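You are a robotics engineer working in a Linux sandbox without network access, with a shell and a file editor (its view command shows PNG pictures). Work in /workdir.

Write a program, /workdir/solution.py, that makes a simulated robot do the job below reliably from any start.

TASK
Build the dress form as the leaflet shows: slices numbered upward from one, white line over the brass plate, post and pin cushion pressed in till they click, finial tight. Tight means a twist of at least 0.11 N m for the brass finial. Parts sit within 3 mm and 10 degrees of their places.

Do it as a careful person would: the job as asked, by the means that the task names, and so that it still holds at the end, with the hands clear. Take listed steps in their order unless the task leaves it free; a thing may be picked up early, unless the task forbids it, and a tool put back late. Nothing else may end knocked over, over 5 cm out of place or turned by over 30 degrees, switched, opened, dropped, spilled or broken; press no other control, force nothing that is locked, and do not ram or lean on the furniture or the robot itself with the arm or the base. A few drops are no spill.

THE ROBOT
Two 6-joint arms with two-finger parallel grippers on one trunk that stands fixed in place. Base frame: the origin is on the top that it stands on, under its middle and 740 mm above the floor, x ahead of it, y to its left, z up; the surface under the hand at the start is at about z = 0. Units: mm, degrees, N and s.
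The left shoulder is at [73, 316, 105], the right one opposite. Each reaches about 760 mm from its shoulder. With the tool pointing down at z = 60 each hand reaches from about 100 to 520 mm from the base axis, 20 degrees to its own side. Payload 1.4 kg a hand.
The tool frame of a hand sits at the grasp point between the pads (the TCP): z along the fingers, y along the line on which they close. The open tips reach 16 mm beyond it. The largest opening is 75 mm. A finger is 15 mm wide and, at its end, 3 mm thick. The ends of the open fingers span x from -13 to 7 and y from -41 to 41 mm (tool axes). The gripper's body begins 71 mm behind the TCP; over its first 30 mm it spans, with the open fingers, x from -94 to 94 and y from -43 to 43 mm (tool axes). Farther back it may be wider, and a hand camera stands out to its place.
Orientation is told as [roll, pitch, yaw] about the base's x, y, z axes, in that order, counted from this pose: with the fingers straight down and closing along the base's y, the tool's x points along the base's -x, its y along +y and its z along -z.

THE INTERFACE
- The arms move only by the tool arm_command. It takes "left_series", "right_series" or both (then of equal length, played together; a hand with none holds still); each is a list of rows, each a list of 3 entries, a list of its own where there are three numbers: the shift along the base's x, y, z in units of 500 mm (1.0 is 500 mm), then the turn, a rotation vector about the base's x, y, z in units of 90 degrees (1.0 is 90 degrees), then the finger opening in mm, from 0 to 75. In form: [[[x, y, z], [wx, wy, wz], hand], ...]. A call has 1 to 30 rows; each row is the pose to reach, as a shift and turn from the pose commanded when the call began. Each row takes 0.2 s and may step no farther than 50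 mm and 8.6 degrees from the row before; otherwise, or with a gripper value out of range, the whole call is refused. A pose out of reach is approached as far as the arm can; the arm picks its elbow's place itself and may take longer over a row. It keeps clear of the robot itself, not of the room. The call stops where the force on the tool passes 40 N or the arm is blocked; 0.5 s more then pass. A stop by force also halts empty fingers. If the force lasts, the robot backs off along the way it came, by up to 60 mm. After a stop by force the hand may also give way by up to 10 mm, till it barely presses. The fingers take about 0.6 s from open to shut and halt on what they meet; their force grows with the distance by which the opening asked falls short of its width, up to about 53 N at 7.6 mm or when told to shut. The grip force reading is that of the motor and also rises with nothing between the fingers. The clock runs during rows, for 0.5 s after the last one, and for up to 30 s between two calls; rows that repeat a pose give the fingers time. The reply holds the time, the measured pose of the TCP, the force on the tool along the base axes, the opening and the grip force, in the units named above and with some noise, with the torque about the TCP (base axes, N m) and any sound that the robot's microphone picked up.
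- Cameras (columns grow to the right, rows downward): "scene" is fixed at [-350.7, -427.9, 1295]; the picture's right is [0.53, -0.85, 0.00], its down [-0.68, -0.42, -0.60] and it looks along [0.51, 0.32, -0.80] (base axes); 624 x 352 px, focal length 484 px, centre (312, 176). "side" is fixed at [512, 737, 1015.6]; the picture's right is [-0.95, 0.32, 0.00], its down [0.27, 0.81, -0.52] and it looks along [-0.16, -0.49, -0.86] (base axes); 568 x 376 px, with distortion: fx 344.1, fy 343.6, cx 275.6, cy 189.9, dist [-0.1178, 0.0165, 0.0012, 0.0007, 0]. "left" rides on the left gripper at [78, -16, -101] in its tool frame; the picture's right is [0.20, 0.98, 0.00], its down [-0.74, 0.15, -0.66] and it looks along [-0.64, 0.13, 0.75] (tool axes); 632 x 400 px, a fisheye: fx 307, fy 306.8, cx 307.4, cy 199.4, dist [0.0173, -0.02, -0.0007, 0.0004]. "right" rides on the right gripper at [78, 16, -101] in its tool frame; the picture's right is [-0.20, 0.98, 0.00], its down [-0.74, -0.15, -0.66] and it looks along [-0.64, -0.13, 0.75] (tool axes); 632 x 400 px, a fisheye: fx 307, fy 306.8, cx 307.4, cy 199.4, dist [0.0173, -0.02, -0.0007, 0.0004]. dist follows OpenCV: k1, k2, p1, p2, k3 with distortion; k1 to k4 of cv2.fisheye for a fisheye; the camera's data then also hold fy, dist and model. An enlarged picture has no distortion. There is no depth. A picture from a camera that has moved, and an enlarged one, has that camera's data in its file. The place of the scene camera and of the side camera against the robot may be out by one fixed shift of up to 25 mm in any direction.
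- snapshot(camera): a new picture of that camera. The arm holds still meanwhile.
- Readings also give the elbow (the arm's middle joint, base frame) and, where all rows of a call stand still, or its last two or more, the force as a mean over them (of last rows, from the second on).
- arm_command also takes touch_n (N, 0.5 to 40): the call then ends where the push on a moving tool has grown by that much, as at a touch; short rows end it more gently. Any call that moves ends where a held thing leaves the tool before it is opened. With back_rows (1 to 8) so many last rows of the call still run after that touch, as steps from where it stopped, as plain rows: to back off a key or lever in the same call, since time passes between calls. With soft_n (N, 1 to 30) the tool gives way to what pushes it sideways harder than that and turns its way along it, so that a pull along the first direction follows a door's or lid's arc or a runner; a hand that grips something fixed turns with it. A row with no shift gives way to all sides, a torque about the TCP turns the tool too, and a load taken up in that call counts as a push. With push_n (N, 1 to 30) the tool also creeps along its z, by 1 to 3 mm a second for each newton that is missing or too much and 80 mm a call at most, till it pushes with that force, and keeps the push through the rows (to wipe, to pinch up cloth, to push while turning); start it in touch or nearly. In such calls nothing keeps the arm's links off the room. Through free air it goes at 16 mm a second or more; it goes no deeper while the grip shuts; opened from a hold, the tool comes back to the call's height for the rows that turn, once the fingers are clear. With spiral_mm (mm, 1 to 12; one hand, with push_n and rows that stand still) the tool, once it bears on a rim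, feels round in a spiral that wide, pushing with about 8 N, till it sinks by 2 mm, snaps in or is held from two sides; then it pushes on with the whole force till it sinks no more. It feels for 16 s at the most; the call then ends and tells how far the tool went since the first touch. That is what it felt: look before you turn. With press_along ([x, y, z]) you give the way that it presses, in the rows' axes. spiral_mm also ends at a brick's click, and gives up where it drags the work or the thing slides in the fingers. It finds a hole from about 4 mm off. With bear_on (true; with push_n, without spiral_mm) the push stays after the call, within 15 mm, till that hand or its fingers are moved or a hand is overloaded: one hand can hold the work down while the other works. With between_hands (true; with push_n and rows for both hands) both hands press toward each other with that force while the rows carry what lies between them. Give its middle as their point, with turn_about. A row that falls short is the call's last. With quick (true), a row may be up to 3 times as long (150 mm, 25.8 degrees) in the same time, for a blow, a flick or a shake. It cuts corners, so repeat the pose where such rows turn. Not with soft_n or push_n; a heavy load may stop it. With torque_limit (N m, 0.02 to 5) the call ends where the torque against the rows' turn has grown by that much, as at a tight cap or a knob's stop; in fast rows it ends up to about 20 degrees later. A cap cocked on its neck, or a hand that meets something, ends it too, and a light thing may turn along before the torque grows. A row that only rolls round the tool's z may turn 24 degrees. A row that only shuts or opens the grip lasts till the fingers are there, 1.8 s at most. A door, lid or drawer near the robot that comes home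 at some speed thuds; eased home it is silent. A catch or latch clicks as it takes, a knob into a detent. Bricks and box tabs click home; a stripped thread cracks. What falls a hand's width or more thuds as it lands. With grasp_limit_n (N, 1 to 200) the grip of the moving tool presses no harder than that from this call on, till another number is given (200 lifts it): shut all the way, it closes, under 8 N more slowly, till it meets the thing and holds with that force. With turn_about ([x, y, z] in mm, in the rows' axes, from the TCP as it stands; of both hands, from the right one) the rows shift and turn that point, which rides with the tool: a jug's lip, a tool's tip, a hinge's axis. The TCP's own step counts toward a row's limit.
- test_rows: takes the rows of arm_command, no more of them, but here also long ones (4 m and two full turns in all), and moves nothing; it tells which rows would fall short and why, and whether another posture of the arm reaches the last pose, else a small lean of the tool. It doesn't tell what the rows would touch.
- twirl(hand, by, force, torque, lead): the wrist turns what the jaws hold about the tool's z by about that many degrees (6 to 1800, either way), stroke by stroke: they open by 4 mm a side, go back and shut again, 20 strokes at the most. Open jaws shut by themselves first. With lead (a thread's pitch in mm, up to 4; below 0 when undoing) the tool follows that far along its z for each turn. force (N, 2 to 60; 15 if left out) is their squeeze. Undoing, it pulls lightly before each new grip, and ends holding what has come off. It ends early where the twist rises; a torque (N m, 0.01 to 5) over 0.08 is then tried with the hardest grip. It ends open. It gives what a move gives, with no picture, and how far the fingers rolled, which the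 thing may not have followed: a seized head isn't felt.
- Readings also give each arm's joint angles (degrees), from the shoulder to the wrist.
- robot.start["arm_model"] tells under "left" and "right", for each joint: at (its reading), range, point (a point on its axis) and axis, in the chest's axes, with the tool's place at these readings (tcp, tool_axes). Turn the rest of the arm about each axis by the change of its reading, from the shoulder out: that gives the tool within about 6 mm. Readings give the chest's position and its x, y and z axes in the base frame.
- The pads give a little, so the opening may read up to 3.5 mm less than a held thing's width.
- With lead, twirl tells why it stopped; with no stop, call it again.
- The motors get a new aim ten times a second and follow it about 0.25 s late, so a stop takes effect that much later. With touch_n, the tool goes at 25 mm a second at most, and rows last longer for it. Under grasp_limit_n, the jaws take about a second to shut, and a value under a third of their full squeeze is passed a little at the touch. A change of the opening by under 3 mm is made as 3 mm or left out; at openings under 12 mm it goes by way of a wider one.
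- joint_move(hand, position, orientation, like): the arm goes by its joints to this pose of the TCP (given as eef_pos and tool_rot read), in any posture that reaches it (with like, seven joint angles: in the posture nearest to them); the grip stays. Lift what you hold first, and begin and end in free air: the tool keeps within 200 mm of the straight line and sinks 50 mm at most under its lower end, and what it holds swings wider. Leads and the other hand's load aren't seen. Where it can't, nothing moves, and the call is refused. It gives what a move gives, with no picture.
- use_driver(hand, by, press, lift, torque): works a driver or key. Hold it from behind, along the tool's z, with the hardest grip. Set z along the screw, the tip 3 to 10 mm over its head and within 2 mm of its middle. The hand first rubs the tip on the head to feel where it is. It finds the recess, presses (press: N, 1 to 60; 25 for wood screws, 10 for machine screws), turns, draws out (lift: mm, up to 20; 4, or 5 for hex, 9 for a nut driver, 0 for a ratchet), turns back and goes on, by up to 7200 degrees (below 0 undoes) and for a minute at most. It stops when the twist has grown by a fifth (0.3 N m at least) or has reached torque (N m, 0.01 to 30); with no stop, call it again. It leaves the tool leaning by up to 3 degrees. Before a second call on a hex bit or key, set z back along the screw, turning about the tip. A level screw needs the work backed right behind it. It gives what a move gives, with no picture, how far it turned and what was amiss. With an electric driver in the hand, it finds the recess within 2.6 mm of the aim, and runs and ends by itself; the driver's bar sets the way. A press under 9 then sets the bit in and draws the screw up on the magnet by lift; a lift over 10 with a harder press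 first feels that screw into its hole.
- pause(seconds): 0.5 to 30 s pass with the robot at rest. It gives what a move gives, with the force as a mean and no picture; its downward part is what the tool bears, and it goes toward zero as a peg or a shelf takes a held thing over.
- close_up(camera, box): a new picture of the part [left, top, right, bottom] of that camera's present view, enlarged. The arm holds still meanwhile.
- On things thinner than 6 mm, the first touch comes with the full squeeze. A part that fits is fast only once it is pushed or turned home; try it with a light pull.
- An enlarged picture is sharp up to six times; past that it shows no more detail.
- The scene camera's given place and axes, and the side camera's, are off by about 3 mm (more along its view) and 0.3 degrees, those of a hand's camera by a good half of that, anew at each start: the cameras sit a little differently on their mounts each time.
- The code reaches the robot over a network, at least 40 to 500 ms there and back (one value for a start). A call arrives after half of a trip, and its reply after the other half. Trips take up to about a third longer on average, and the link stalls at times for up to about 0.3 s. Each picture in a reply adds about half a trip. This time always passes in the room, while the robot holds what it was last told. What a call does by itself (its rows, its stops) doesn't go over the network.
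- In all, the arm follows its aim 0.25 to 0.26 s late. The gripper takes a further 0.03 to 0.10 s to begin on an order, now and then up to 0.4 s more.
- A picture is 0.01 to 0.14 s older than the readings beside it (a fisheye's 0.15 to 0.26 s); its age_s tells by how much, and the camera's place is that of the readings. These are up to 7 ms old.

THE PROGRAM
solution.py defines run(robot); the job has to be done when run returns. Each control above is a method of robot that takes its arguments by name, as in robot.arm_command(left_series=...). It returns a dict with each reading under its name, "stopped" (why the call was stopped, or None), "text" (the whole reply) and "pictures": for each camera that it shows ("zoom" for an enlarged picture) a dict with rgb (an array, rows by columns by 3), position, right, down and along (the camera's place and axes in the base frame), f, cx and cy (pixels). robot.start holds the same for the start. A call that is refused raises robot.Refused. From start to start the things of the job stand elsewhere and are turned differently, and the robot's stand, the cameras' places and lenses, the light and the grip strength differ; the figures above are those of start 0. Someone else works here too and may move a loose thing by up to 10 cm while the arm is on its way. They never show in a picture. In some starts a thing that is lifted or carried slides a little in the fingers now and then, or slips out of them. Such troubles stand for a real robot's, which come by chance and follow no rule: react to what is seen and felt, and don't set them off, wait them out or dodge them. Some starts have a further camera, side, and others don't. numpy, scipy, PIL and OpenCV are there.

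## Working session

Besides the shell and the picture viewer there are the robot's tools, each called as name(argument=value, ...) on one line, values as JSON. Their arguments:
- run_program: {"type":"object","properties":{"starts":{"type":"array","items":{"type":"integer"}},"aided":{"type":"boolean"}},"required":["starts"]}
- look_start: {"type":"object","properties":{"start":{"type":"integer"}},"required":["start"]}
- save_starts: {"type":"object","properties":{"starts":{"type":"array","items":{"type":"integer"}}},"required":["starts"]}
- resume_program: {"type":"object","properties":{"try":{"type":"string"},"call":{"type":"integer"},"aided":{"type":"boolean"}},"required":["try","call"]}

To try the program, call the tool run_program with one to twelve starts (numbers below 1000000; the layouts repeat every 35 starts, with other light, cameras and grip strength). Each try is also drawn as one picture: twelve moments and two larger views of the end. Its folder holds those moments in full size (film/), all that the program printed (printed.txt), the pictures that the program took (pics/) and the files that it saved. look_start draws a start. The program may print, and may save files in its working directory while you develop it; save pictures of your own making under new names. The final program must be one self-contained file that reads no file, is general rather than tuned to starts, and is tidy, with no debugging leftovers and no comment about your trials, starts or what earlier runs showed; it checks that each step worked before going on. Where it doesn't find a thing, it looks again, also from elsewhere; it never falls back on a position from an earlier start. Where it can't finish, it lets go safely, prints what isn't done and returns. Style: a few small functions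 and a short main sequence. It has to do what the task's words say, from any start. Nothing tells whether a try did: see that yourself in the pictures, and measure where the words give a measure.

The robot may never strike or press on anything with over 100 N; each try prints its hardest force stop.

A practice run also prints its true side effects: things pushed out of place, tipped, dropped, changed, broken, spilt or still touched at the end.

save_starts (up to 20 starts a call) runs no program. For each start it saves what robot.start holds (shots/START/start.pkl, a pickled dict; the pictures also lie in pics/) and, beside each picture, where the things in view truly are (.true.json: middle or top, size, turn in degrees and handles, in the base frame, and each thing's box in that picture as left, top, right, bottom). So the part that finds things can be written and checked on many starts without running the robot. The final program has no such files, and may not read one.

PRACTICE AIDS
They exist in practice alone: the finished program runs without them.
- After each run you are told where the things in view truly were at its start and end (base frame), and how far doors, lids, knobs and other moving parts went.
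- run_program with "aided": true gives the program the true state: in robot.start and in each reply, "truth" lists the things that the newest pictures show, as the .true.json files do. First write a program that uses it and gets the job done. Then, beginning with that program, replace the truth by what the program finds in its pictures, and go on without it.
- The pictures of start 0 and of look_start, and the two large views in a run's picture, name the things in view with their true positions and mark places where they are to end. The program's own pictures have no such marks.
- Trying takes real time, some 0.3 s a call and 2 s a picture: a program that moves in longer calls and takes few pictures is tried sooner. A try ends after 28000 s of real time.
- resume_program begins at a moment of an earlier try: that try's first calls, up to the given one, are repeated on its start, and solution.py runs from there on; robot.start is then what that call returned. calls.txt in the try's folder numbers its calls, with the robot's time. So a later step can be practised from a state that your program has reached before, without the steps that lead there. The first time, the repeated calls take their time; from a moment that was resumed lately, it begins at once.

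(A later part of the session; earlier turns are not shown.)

View /workdir/runs/002_start0/film.png

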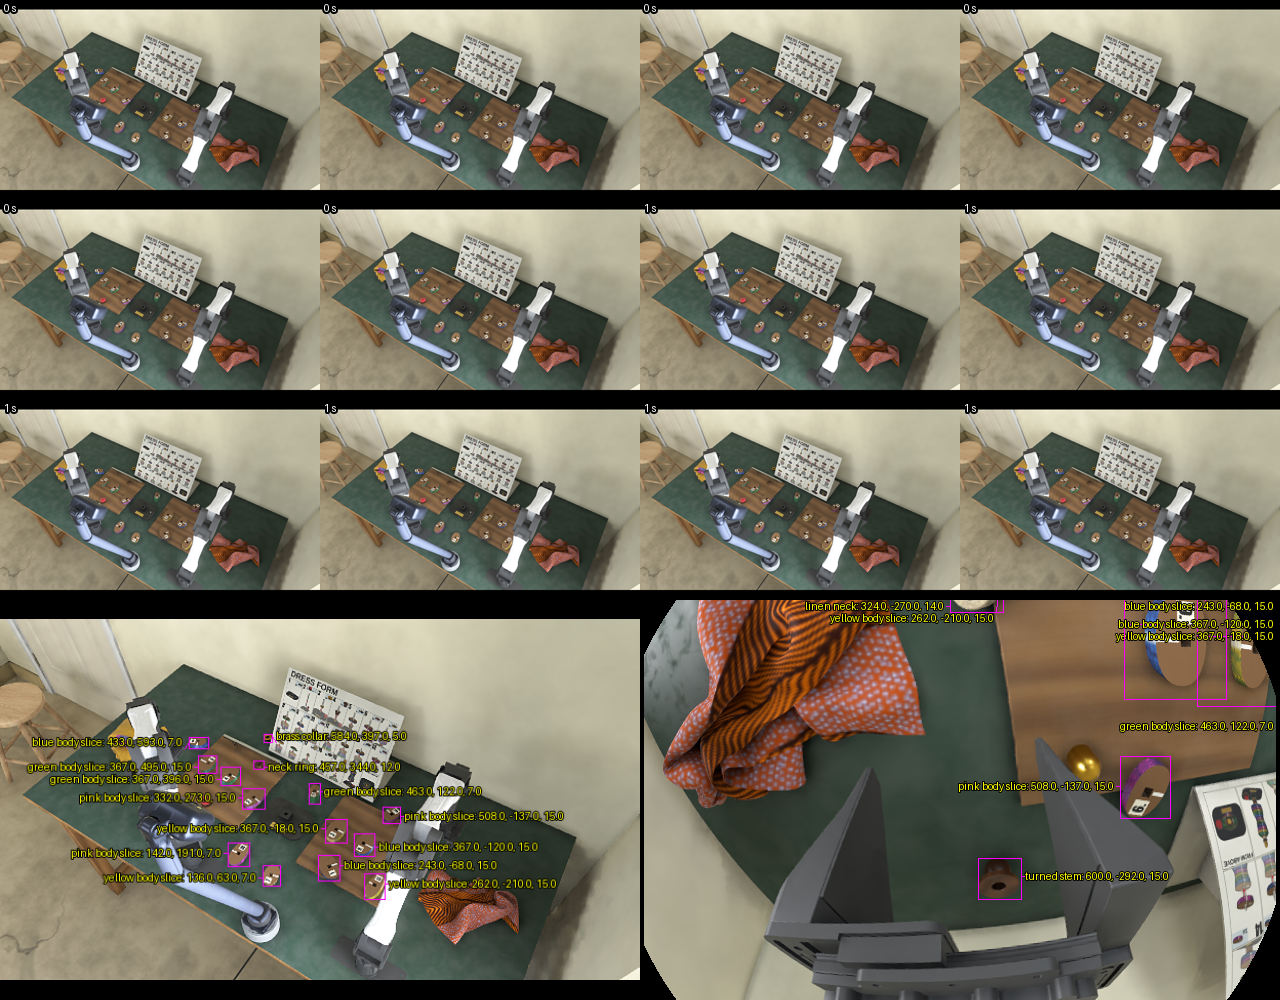

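```bash
cd /workdir; mkdir -p v; cat > mont.py <<'EOF'
import sys, cv2, numpy as np
def mont(files,out,cols=2,scale=1.0):
    ims=[cv2.imread(f) if isinstance(f,str) else f for f in files]
    ims=[cv2.resize(i,None,fx=scale,fy=scale,interpolation=cv2.INTER_CUBIC if scale>1 else cv2.INTER_AREA) if scale!=1 else i for i in ims]
    h=max(i.shape[0] for i in ims); w=max(i.shape[1] for i in ims)
    rows=(len(ims)+cols-1)//cols
    M=np.zeros((rows*h,cols*w,3),np.uint8)
    for k,i in enumerate(ims):
        M[k//cols*h:k//cols*h+i.shape[0],k%cols*w:k%cols*w+i.shape[1]]=i
    cv2.imwrite(out,M)
if __name__=='__main__':
    mont(sys.argv[4:],sys.argv[1],int(sys.argv[2]),float(sys.argv[3]))
EOF
python3 mont.py v/a.png 2 1.4 runs/002_start0/pics/00[2-5]_zoom.png; python3 mont.py v/b.png 2 1.3 runs/002_start0/pics/00[6-8]_zoom.png runs/002_start0/pics/01[0-2]_zoom.png
```

```text
(no output)
```

View /workdir/v/a.png

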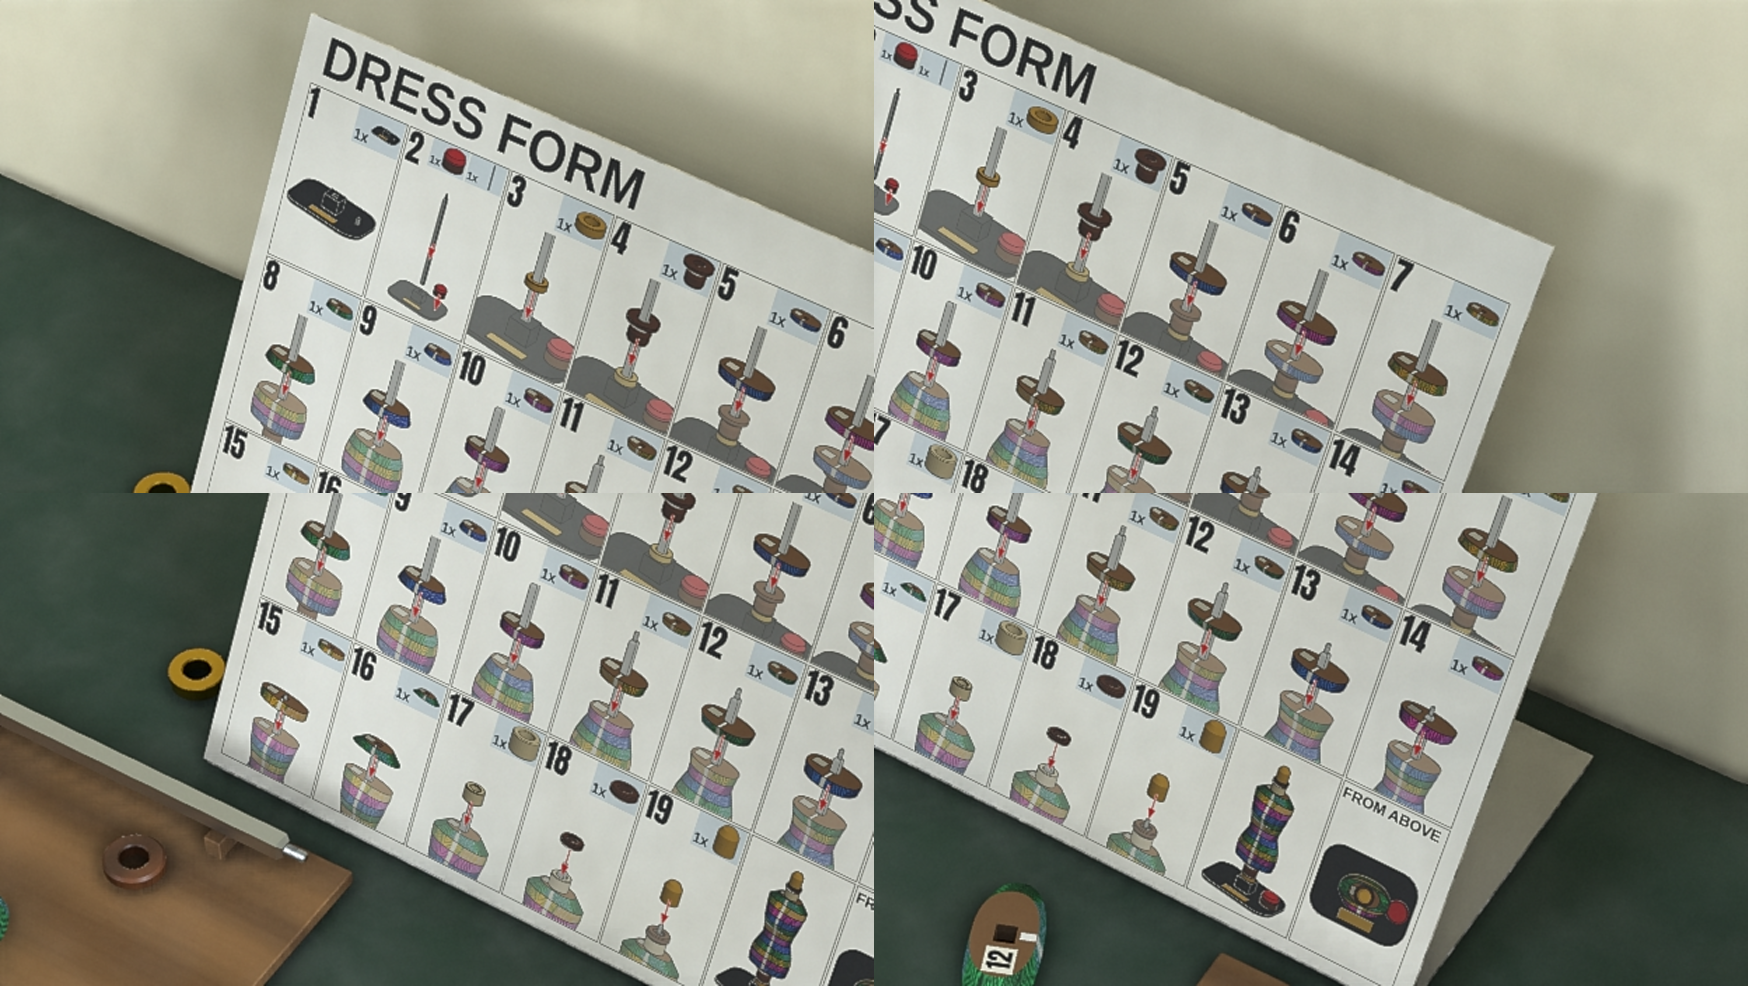

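View /workdir/v/b.png

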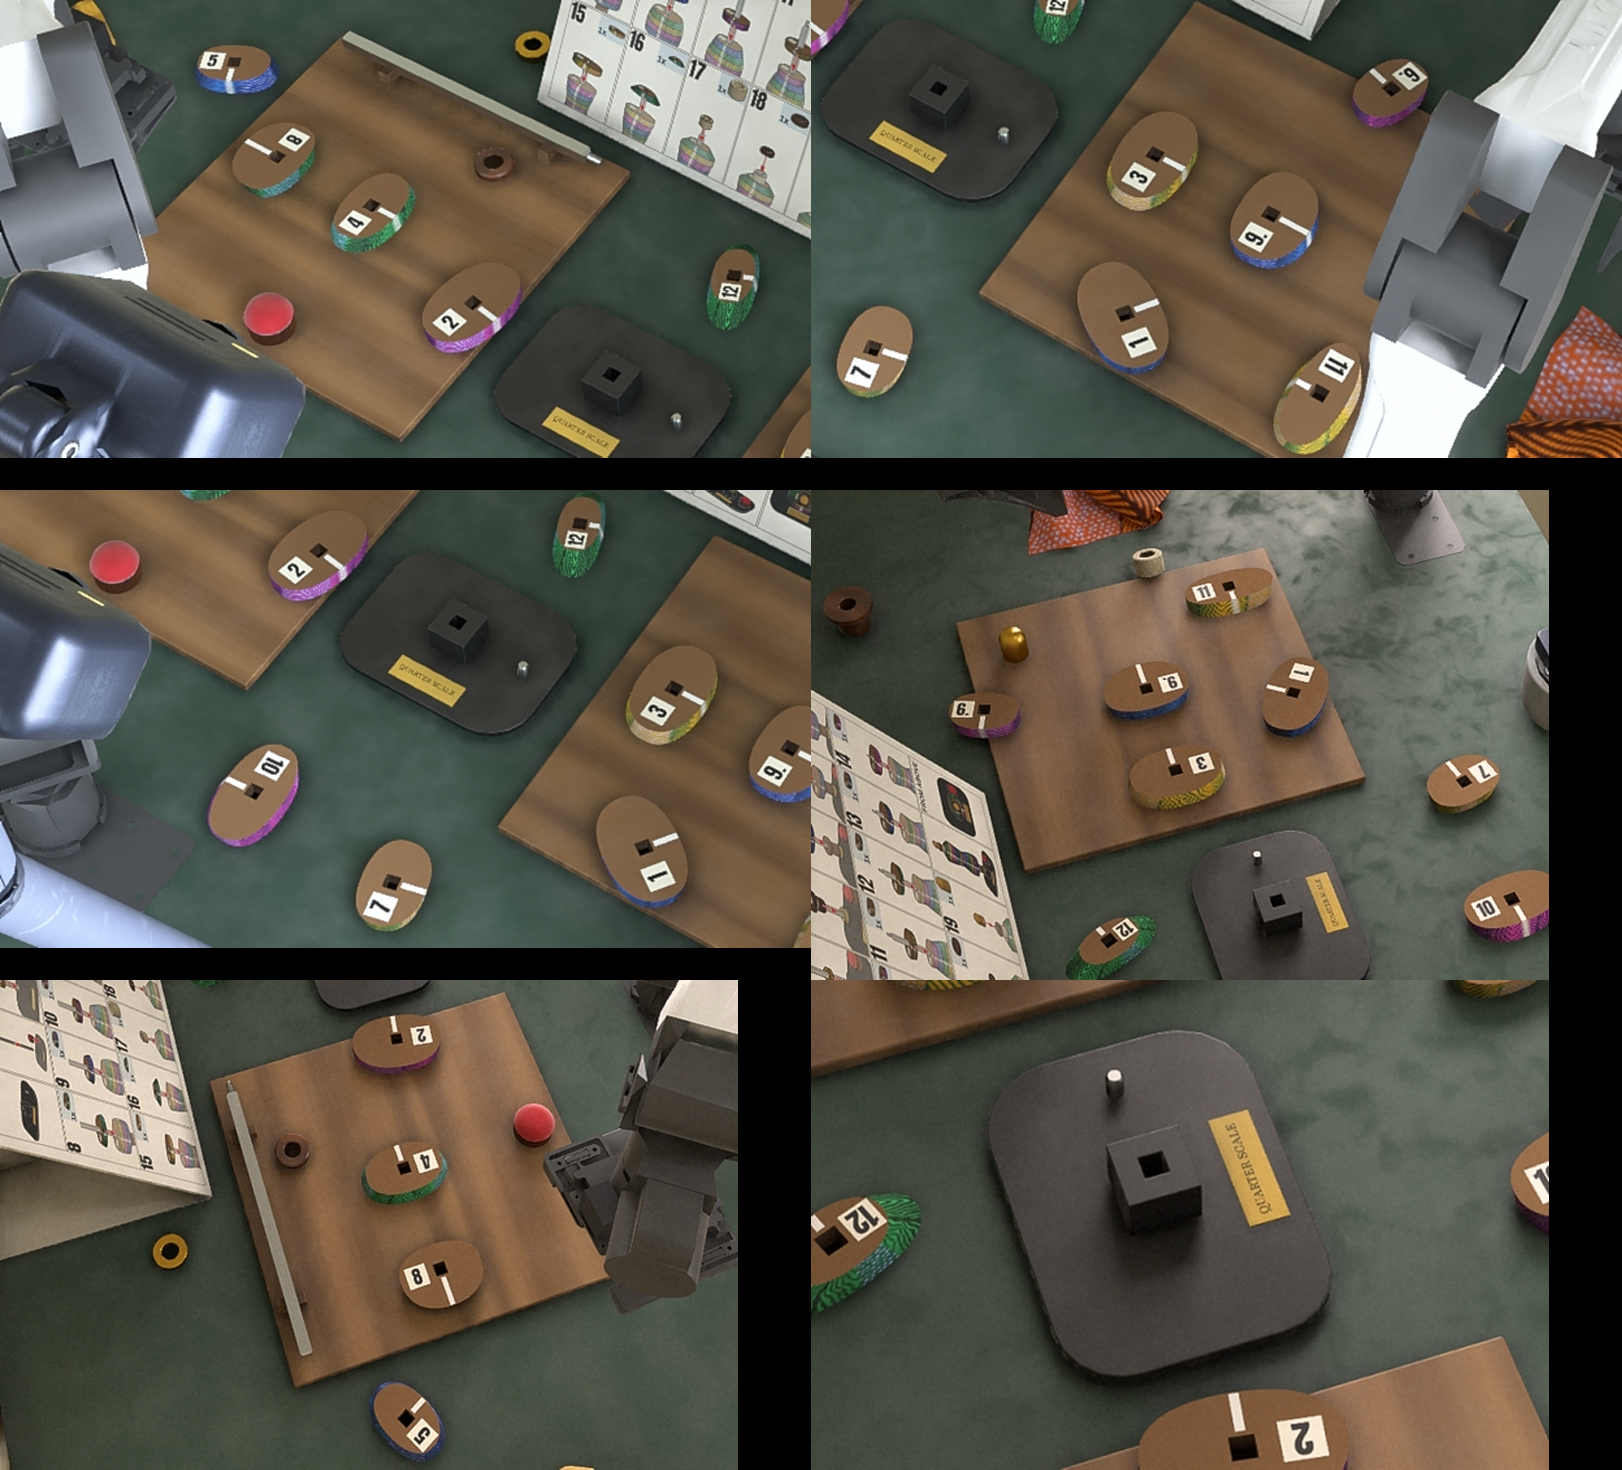

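```bash
cd /workdir; python3 mont.py v/a.png 3 1.0 shots/{1,2,3,4,5,6,7,8,9,10,11,12}/pics/000_scene.png; python3 - <<'EOF'
import pickle, json, numpy as np
for s in range(20):
    d=pickle.load(open(f'/workdir/shots/{s}/start.pkl','rb'))
    p=d['pictures']
    print(s, d['left_eef_pos'], d['right_eef_pos'], 'scene',np.round(p['scene']['position']),p['scene']['f'],p['scene']['rgb'].shape, p['scene'].get('model'), 'side', np.round(p['side']['position']) if 'side' in p else None, p['side']['f'] if 'side' in p else None, p['left']['f'], p['left']['rgb'].shape, p['left'].get('model'))
EOF
```

```text
0 [197.6, 526.5, 118.8] [396.9, -296.4, 121.0] scene [-351. -428. 1295.] 483.6 (352, 624, 3) None side [ 512.  737. 1016.] 344.1 307.0 (400, 632, 3) fisheye
1 [397.3, 296.7, 123.6] [397.2, -296.4, 127.9] scene [-190. -328.  844.] 483.6 (352, 624, 3) None side [-117.  951.  658.] 425.1 307.0 (400, 632, 3) fisheye
2 [396.0, 296.6, 117.0] [396.4, -296.4, 121.6] scene [-228.  790.  683.] 458.5 (352, 624, 3) None side [-356. -538.  458.] 465.9 307.0 (400, 632, 3) fisheye
3 [395.2, 296.7, 116.7] [396.2, -296.5, 121.3] scene [  13. -383.  853.] 401.6 (352, 624, 3) None side [612. 704. 854.] 333.5 307.0 (400, 632, 3) fisheye
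4 [189.3, 528.0, 119.5] [397.6, -296.6, 121.5] scene [347. 726. 940.] 330.2 (352, 624, 3) None side [-388.  919. 1533.] 469.9 307.0 (400, 632, 3) fisheye
5 [85.3, 640.6, 130.1] [396.0, -296.5, 124.9] scene [-103. -216. 1052.] 477.5 (352, 624, 3) None side [ 490. 1017.  996.] 355.4 307.0 (400, 632, 3) fisheye
6 [200.4, 524.6, 117.2] [396.3, -296.7, 121.4] scene [-300. -466. 1210.] 483.6 (352, 624, 3) None side [ 543.  954. 1209.] 432.9 307.0 (400, 632, 3) fisheye
7 [186.7, 626.3, 117.4] [395.7, -296.2, 121.7] scene [  10. -420.  905.] 483.6 (352, 624, 3) None side [ 602. 1190.  756.] 369.9 307.0 (400, 632, 3) fisheye
8 [191.8, 527.2, 117.2] [395.8, -296.7, 122.0] scene [-153. -345.  854.] 358.6 (352, 624, 3) None side [ 590. 1194.  922.] 457.4 307.0 (400, 632, 3) fisheye
9 [397.2, 296.4, 120.4] [176.1, -535.2, 121.5] scene [-177.  370.  752.] 365.9 (352, 624, 3) None side [ 356. -882.  752.] 353.4 307.0 (400, 632, 3) fisheye
10 [214.5, 512.8, 111.1] [396.5, -296.7, 121.5] scene [471. 851. 772.] 336.4 (352, 624, 3) None side [  93.  114. 1086.] 449.8 307.0 (400, 632, 3) fisheye
11 [160.1, 540.7, 125.1] [396.5, -296.5, 121.9] scene [ -69. -423.  865.] 426.1 (352, 624, 3) None side [ 597. 1029.  776.] 366.6 307.0 (400, 632, 3) fisheye
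12 [395.8, 296.6, 116.0] [397.8, -296.6, 120.9] scene [ 440. -333.  954.] 377.7 (352, 624, 3) None side [  45.  158. 1110.] 443.5 307.0 (400, 632, 3) fisheye
13 [395.7, 296.3, 114.2] [397.5, -296.2, 120.7] scene [573. 893. 950.] 318.3 (352, 624, 3) None side [-127.  122. 1134.] 398.1 307.0 (400, 632, 3) fisheye
14 [189.0, 627.8, 115.4] [395.8, -296.2, 121.7] scene [ 402. 1093. 1076.] 473.6 (352, 624, 3) None side [ -28. -430.  834.] 379.6 307.0 (400, 632, 3) fisheye
15 [397.1, 296.7, 123.4] [398.6, -296.7, 127.2] scene [ 304. 1058.  666.] 356.0 (352, 624, 3) None side [-145. -458.  779.] 469.9 307.0 (400, 632, 3) fisheye
16 [396.9, 296.9, 117.0] [396.5, -296.6, 121.6] scene [-226. 1042.  743.] 391.4 (352, 624, 3) None side [-592. 1557. 1146.] 469.9 307.0 (400, 632, 3) fisheye
17 [395.6, 296.8, 121.2] [393.9, -297.0, 125.8] scene [-116. 1129.  769.] 395.4 (352, 624, 3) None side [-347. 1705. 1190.] 469.9 307.0 (400, 632, 3) fisheye
18 [189.3, 628.1, 94.4] [396.0, -296.9, 121.4] scene [ -26. -345.  987.] 405.3 (352, 624, 3) None side [587. 868. 985.] 322.5 307.0 (400, 632, 3) fisheye
19 [220.6, 511.7, 109.1] [397.7, -296.9, 126.7] scene [ -63. -560.  678.] 407.5 (352, 624, 3) None side [ 451. 1501. 1088.] 469.9 307.0 (400, 632, 3) fisheye
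```

View /workdir/v/a.png

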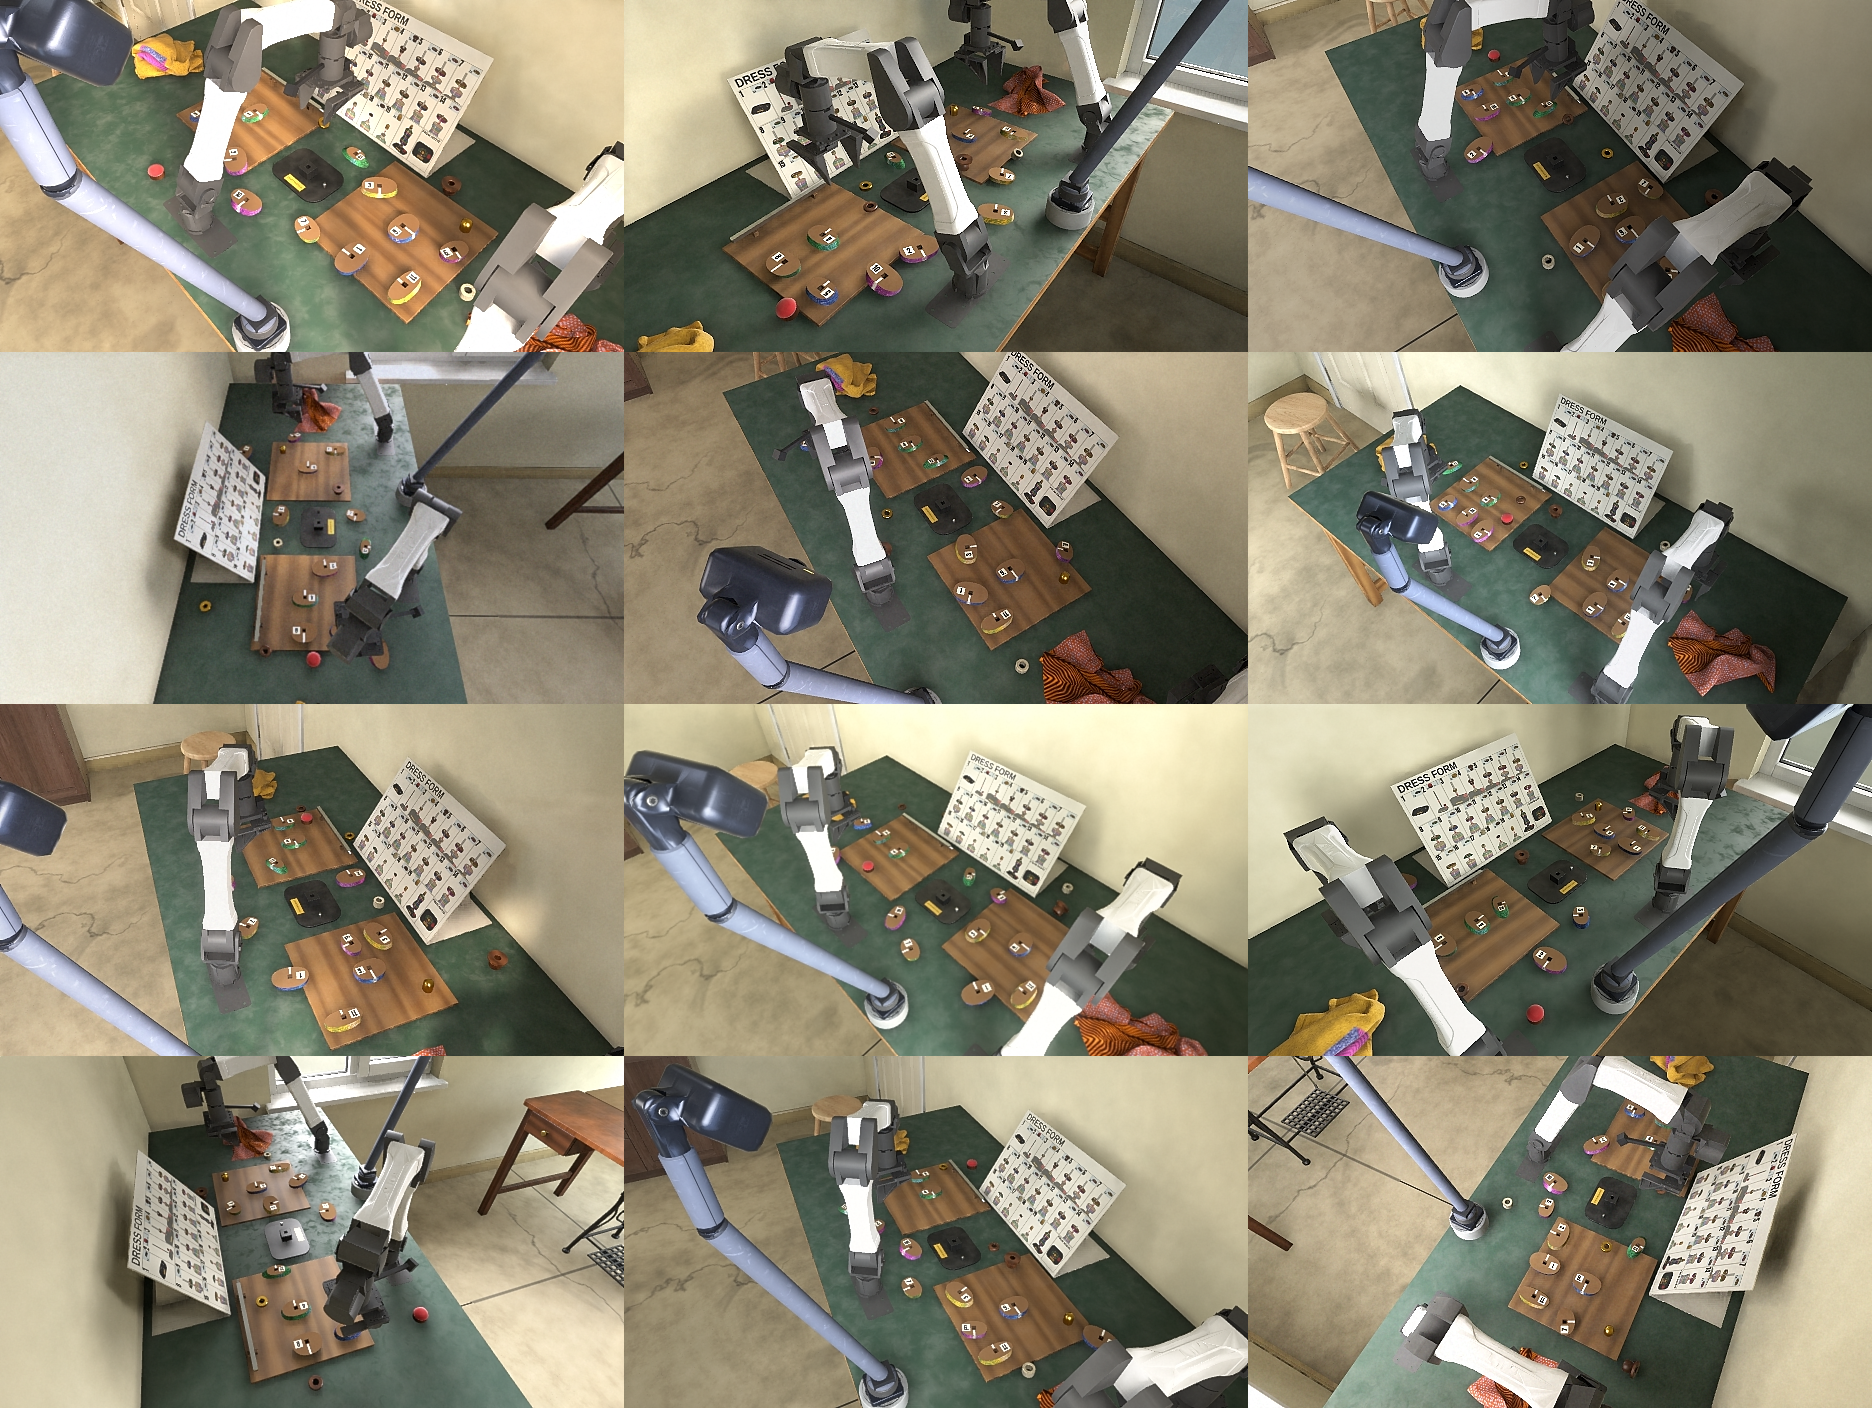

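```bash
cd /workdir; python3 - <<'EOF'
import pickle, json, numpy as np
import collections
for s in range(20):
    th=json.load(open(f'/workdir/shots/{s}/pics/000_scene.true.json'))['things']
    print(s,' '.join(f"{t['name'][:2]}{int(t['size'][0])}:{int(t['centre'][0])},{int(t['centre'][1])}"+(f"/t{t['tilt']}" if t['tilt'] else '') for t in th), [t['name'] for t in th if 'slice' not in t['name']] if len(th)!=16 else '')
EOF
python3 mont.py v/a.png 3 1.0 shots/{1,2,3,4,5,6,9,10,12}/pics/000_side.png
```

```text
0 br30:584,397 tu44:600,-292 bl84:243,-68 pi84:332,273 ye84:367,-18 gr79:367,396 bl70:433,593 pi61:508,-137 ye66:136,63 gr72:367,495 bl76:367,-120 pi82:142,191 ye84:262,-210 gr84:463,122 li28:324,-270/t23 ne32:457,344 
1 br30:476,345/t27 tu44:533,-15 bl84:233,2 pi84:223,385 ye84:415,95 gr79:367,496 bl70:262,590 pi61:398,-126 ye66:213,116 gr72:367,595 bl76:367,-20 pi82:166,271 ye84:262,-110 gr84:454,208 li28:345,-198 ne32:389,682 
2 br30:428,210 tu44:282,7 bl84:572,-140 pi84:190,295/t9 ye84:127,104 gr79:367,396 bl70:262,489 pi61:407,-265/t17 ye66:187,-21/t8 gr72:367,495 bl76:367,-120 pi82:192,398/t8 ye84:262,-210 gr84:450,82 li28:203,-124/t25 ne32:359,263 
3 br30:461,92 tu44:584,-167 bl84:261,-83 pi84:181,290/t6 ye84:373,-44 gr79:367,396 bl70:262,490 pi61:372,-242 ye66:477,-59 gr72:367,495 bl76:367,-120 pi82:262,398 ye84:262,-210 gr84:407,315 li28:167,-78 ne32:439,246/t27 
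4 br30:657,420 tu44:257,-6 bl84:616,-196 pi84:306,297 ye84:456,96 gr79:367,396 bl70:262,490 pi61:426,-282/t10 ye66:199,94 gr72:367,495 bl76:367,-120 pi82:165,544 ye84:262,-210 gr84:176,217 li28:458,209 ne32:470,544/t27 
5 br30:187,503 tu44:121,393 bl84:247,180 pi84:464,492 ye84:308,294 gr79:367,696 bl70:108,872 pi61:519,157/t14 ye66:461,350/t9 gr72:367,795 bl76:367,180 pi82:244,697 ye84:262,90 gr84:398,597 li28:248,-27 ne32:341,892 
6 br30:555,416 tu44:452,186 bl84:262,-113 pi84:251,317 ye84:383,-9 gr79:367,396 bl70:262,489 pi61:458,-287 ye66:191,25/t9 gr72:367,495 bl76:367,-120 pi82:262,398 ye84:262,-210 gr84:389,607 li28:564,-158 ne32:424,311 
7 br30:538,668 tu44:650,98 bl84:193,227/t8 pi84:462,492 ye84:432,269 gr79:367,696 bl70:244,918 pi61:359,266 ye66:145,415 gr72:367,795 bl76:367,180 pi82:127,586 ye84:262,90 gr84:285,612 li28:489,374 ne32:451,864 
8 br30:625,427 tu44:543,-125/t72 bl84:183,-130/t7 pi84:185,531/t7 ye84:319,-6 gr79:367,396 bl70:366,606 pi61:457,32/t15 ye66:143,80 gr72:367,495 bl76:367,-120 pi82:181,193 ye84:262,-210 gr84:462,156 li28:637,-95 ne32:539,583 
9 br30:496,231 tu44:463,-145 bl84:262,-413 pi84:157,41 ye84:462,-421 gr79:367,96 bl70:191,-106 pi61:367,-548 ye66:318,-336 gr72:367,195 bl76:367,-420 pi82:640,151 ye84:262,-510 gr84:367,20 li28:564,-515 ne32:241,231 
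10 br30:446,346 tu44:556,-140 bl84:215,-110 pi84:165,68 ye84:339,-15 gr79:367,396 bl70:262,489 pi61:624,-190 ye66:463,-35 gr72:367,495 bl76:367,-120 pi82:186,392/t7 ye84:262,-210 gr84:387,263 li28:286,-308 ne32:375,580 
11 br30:466,712 tu44:440,211 bl84:501,-80/t8 pi84:137,510 ye84:261,174 gr79:367,596 bl70:170,799 pi61:245,64 ye66:160,248 gr72:367,695 bl76:367,80 pi82:209,384 ye84:262,-10 gr84:99,628 li28:309,-75 ne32:435,297 
12 br30:372,101 tu44:545,-160/t72 bl84:245,-19 pi84:207,406/t12 ye84:242,73 gr79:367,496 bl70:262,590 pi61:169,138 ye66:362,-132 gr72:367,595 bl76:367,-20 pi82:152,223 ye84:262,-110 gr84:446,141/t9 li28:62,102 ne32:443,346/t26 
13 br30:357,799 tu44:456,109 bl84:269,133 pi84:141,412 ye84:367,182 gr79:367,596 bl70:262,690 pi61:480,-74/t11 ye66:167,252 gr72:367,695 bl76:367,80 pi82:460,799 ye84:262,-10 gr84:461,259/t7 li28:575,16 ne32:471,373 
14 br30:438,566 tu44:565,-117 bl84:114,9 pi84:455,200 ye84:416,71 gr79:367,496 bl70:262,590 pi61:112,-103 ye66:209,120/t17 gr72:367,595 bl76:367,-20 pi82:262,499 ye84:262,-110 gr84:307,410 li28:339,-205 ne32:119,475 
15 br30:332,71 tu44:186,-42 bl84:378,-168/t14 pi84:159,373/t10 ye84:411,182 gr79:317,496 bl70:212,590 pi61:286,-177/t13 ye66:140,58/t9 gr72:317,595 bl76:317,-20 pi82:188,515 ye84:212,-110 gr84:329,707 li28:431,-48 ne32:416,281 
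16 br30:189,510 tu44:463,149 bl84:148,419 pi84:451,372 ye84:454,489 gr79:367,696 bl70:37,725 pi61:393,19/t9 ye66:252,191 gr72:367,795 bl76:367,180 pi82:222,686 ye84:262,90 gr84:367,610 li28:627,137 ne32:325,897 
17 br30:473,484 tu44:377,12 bl84:244,204 pi84:110,670 ye84:151,405 gr79:367,696 bl70:139,821 ye66:342,270 gr72:367,795 bl76:367,180 pi82:262,698 ye84:262,90 gr84:313,606 li28:466,264 ne32:121,583 sq10:495,694/t90 
18 br30:490,543 tu44:354,-91 bl84:214,152 pi84:159,373 ye84:457,293 gr79:367,596 bl70:262,689 pi61:116,-57 ye66:446,-58 gr72:367,695 bl76:367,80 pi82:255,606 ye84:262,-10 gr84:386,497 li28:384,143 ne32:530,801 
19 br30:444,528 tu44:562,-219 bl84:262,-113 pi84:208,371/t15 ye84:367,-18 gr79:367,396 bl70:262,490 pi61:452,-123 ye66:426,-281/t9 gr72:367,495 bl76:367,-120 pi82:150,212 ye84:262,-210 gr84:540,468 li28:354,-298 ne32:441,91 
```

View /workdir/v/a.png

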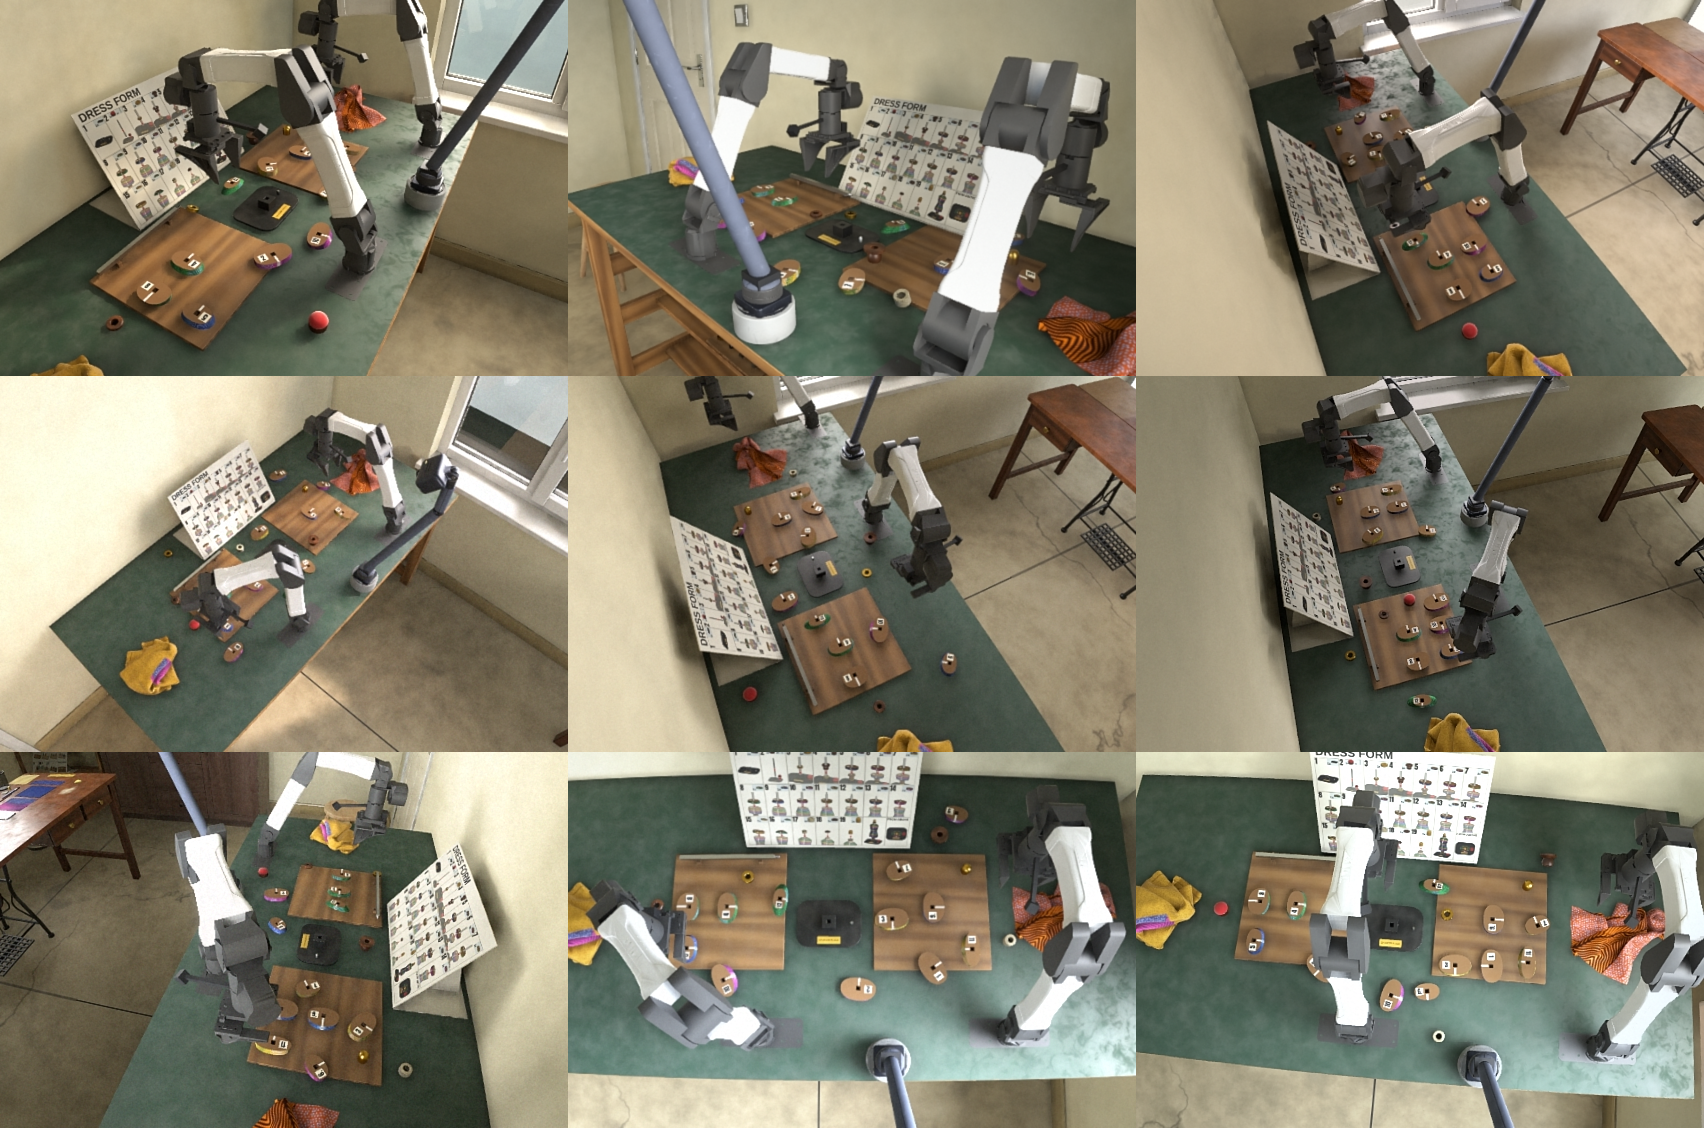

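```bash
cd /workdir
cat > solution.py <<'EOF'
import numpy as np, time, os, sys
from scipy.spatial.transform import Rotation as Rot
def proj(c,p):
    d=np.array(p,float)-c['position']; x,y,z=d@np.array(c['right']),d@np.array(c['down']),d@np.array(c['along'])
    return c['f']*x/z+c['cx'],c['f']*y/z+c['cy']
def rel(robot,hand,d,w,g,n):
    rows=[[list(np.array(d)/500*(i+1)/n),list(np.array(w)/90*(i+1)/n),g] for i in range(n)]
    t=time.time()
    r=robot.arm_command(**{hand+'_series':rows})
    print('move',d,w,'real',round(time.time()-t,2),r['t'],r[hand+'_eef_pos'],r[hand+'_tool_rot'],r[hand+'_wrist_force'],r['stopped'],list(r['pictures']))
    return r
def zoom(robot,cam,p,s):
    u,v=proj(robot.start['pictures'][cam],p)
    t=time.time()
    r=robot.close_up(camera=cam,box=[int(u-s*1.5),int(v-s),int(u+s*1.5),int(v+s)])
    print('zoom',round(time.time()-t,2),r['text'])
def run(robot):
    print(os.getcwd(), os.path.exists('/workdir/mont.py'), dir(robot))
    r=rel(robot,'left',[0,0,0],[0,0,0],75,2)
    print(r['text'])
    r=rel(robot,'left',[-50,150,30],[0,0,0],75,6)
    p=np.array(r['left_eef_pos'])+[10,0,70]
    zoom(robot,'scene',p,65); zoom(robot,'side',p,45)
    r=rel(robot,'left',[0,0,0],[0,0,45],75,8)
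    zoom(robot,'scene',p,65); zoom(robot,'side',p,45)
    r=rel(robot,'left',[0,0,0],[0,0,45],0,8)
    zoom(robot,'scene',p,65); zoom(robot,'side',p,45)
    r=rel(robot,'left',[0,0,0],[0,0,-130],75,18)
    zoom(robot,'scene',p,65); zoom(robot,'side',p,45)
    for k in range(6): rel(robot,'left',[1,0,0],[0,0,0],75,1)
    for k in range(10): rel(robot,'left',[-1,0,0],[0,0,0],75,1)
    for k in range(6): rel(robot,'left',[0,1,0],[0,0,0],75,1)
    for k in range(10): rel(robot,'left',[0,-1,0],[0,0,0],75,1)
    for k in range(8): rel(robot,'left',[0,0,-2],[0,0,0],75,1)
    for k in range(8): rel(robot,'left',[0,0,2],[0,0,0],75,1)
    print(robot.test_rows(left_series=[[[0,0,.05*k],[0,0,0],75] for k in range(1,6)]))
EOF
```

```text
(no output)
```

run_program(starts=[2])

```text
start 2: the program ran to its end; ended at 61 s after 62 calls; force stops 0; side effects: none; picture: runs/003_start2/film.png
truly, at the start (base frame, mm): brass collar middle [428.0, 210.0, 5.0], turned -32.0 degrees; turned stem middle [282.0, 7.0, 23.0], turned 167.0 degrees; blue body slice middle [572.0, -140.0, 7.0], turned 120.0 degrees; pink body slice middle [190.0, 295.0, 11.0], turned -115.0 degrees; yellow body slice middle [127.0, 104.0, 7.0], turned 26.0 degrees; green body slice middle [367.0, 396.0, 15.0], turned 0.0 degrees; blue body slice middle [262.0, 489.0, 15.0], turned 0.0 degrees; pink body slice middle [407.0, -265.0, 13.0], turned -157.0 degrees; yellow body slice middle [187.0, -21.0, 11.0], turned 26.0 degrees; green body slice middle [367.0, 495.0, 15.0], turned -180.0 degrees; blue body slice middle [367.0, -120.0, 15.0], turned 0.0 degrees; pink body slice middle [192.0, 398.0, 12.0], turned 176.0 degrees; yellow body slice middle [262.0, -210.0, 15.0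], turned 180.0 degrees; green body slice middle [450.0, 82.0, 7.0], turned 162.0 degrees; linen neck middle [203.0, -124.0, 14.0], turned -123.0 degrees; neck ring middle [359.0, 263.0, 12.0], turned -92.0 degrees
truly, at the end (base frame, mm): brass collar middle [428.0, 210.0, 5.0], turned -32.0 degrees; turned stem middle [282.0, 7.0, 23.0], turned 167.0 degrees; blue body slice middle [572.0, -140.0, 7.0], turned 120.0 degrees; pink body slice middle [190.0, 295.0, 11.0], turned -115.0 degrees; yellow body slice middle [127.0, 104.0, 7.0], turned 26.0 degrees; green body slice middle [367.0, 396.0, 15.0], turned 0.0 degrees; blue body slice middle [262.0, 489.0, 15.0], turned 0.0 degrees; pink body slice middle [407.0, -265.0, 13.0], turned -157.0 degrees; yellow body slice middle [187.0, -21.0, 11.0], turned 26.0 degrees; green body slice middle [367.0, 495.0, 15.0], turned -180.0 degrees; blue body slice middle [367.0, -120.0, 15.0], turned 0.0 degrees; pink body slice middle [192.0, 398.0, 12.0], turned 176.0 degrees; yellow body slice middle [262.0, -210.0, 15.0], turned 180.0 degrees; green body slice middle [450.0, 82.0, 7.0], turned 162.0 degrees; linen neck middle [203.0, -124.0, 14.0], turned -123.0 degrees; neck ring middle [359.0, 263.0, 12.0], turned -92.0 degrees
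5] None []
move [0, -1, 0] [0, 0, 0] real 0.56 44.2 [342.9, 445.1, 146.4] [-0.4, 1.0, -40.0] [0.4, 0.1, -0.4] None []
move [0, -1, 0] [0, 0, 0] real 0.56 45.2 [342.4, 444.3, 146.5] [-0.4, 1.0, -40.0] [0.5, 0.8, 0.2] None []
move [0, 0, -2] [0, 0, 0] real 0.56 46.1 [342.2, 443.9, 144.8] [-0.5, 1.0, -40.0] [0.5, 0.0, 0.6] None []
move [0, 0, -2] [0, 0, 0] real 0.56 47.0 [341.9, 443.6, 142.1] [-0.5, 1.1, -40.0] [0.2, -0.3, 0.3] None []
move [0, 0, -2] [0, 0, 0] real 0.58 48.0 [341.6, 443.8, 140.5] [-0.6, 1.1, -39.9] [0.9, 0.4, 0.3] None []
move [0, 0, -2] [0, 0, 0] real 0.75 48.9 [342.1, 444.1, 138.1] [-0.5, 1.0, -39.9] [1.7, -0.1, 1.0] None []
move [0, 0, -2] [0, 0, 0] real 0.6 49.9 [342.1, 444.2, 136.6] [-0.5, 1.1, -39.9] [1.3, 0.3, 1.4] None []
move [0, 0, -2] [0, 0, 0] real 0.6 50.8 [341.5, 443.2, 135.0] [-0.5, 1.1, -39.9] [0.3, -0.7, 0.0] None []
move [0, 0, -2] [0, 0, 0] real 0.6 51.8 [342.1, 443.4, 132.9] [-0.5, 1.0, -39.9] [0.5, 1.1, 0.4] None []
move [0, 0, -2] [0, 0, 0] real 0.6 52.7 [342.1, 443.3, 130.7] [-0.5, 1.0, -39.9] [0.2, 0.5, 0.7] None []
move [0, 0, 2] [0, 0, 0] real 0.59 53.6 [341.4, 443.4, 130.9] [-0.6, 1.1, -39.9] [-1.4, -0.5, -0.7] None []
move [0, 0, 2] [0, 0, 0] real 0.7 54.6 [341.7, 442.9, 132.7] [-0.6, 1.1, -39.9] [-0.6, -1.1, -0.4] None []
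move [0, 0, 2] [0, 0, 0] real 0.65 55.6 [341.7, 442.6, 134.3] [-0.6, 1.1, -39.9] [-1.7, -1.0, -1.5] None []
move [0, 0, 2] [0, 0, 0] real 0.66 56.6 [342.0, 443.8, 136.8] [-0.4, 1.0, -39.8] [1.2, 0.7, 1.0] None []
move [0, 0, 2] [0, 0, 0] real 0.64 57.5 [341.9, 443.5, 138.9] [-0.5, 1.0, -39.8] [-1.5, -0.8, -1.2] None []
move [0, 0, 2] [0, 0, 0] real 0.62 58.5 [341.5, 443.3, 140.8] [-0.5, 1.0, -39.8] [-0.4, 0.2, -0.1] None []
move [0, 0, 2] [0, 0, 0] real 0.63 59.4 [341.4, 443.0, 143.5] [-0.4, 1.0, -39.9] [-0.5, 0.3, -1.1] None []
move [0, 0, 2] [0, 0, 0] real 0.68 60.4 [341.5, 443.1, 145.8] [-0.4, 1.0, -39.9] [-0.2, 0.0, -0.4] None []
{'stopped': None, 'text': 'left hand would fall short: row 1, 2, 3, 4, 5 (row 1: joint 4 at its end (1 is at the shoulder); short by 4.0 mm and 0.0 degrees; no clear posture reaches the last pose from here; it does with the tool turned by [23.0, -19.0, -1.0] degrees about the base axes)', 'left hand would fall short': 'row 1, 2, 3, 4, 5 (row 1: joint 4 at its end (1 is at the shoulder); short by 4.0 mm and 0.0 degrees; no clear posture reaches the last pose from here; it does with the tool turned by [23.0, -19.0, -1.0] degrees about the base axes)', 'pictures': {}}
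```

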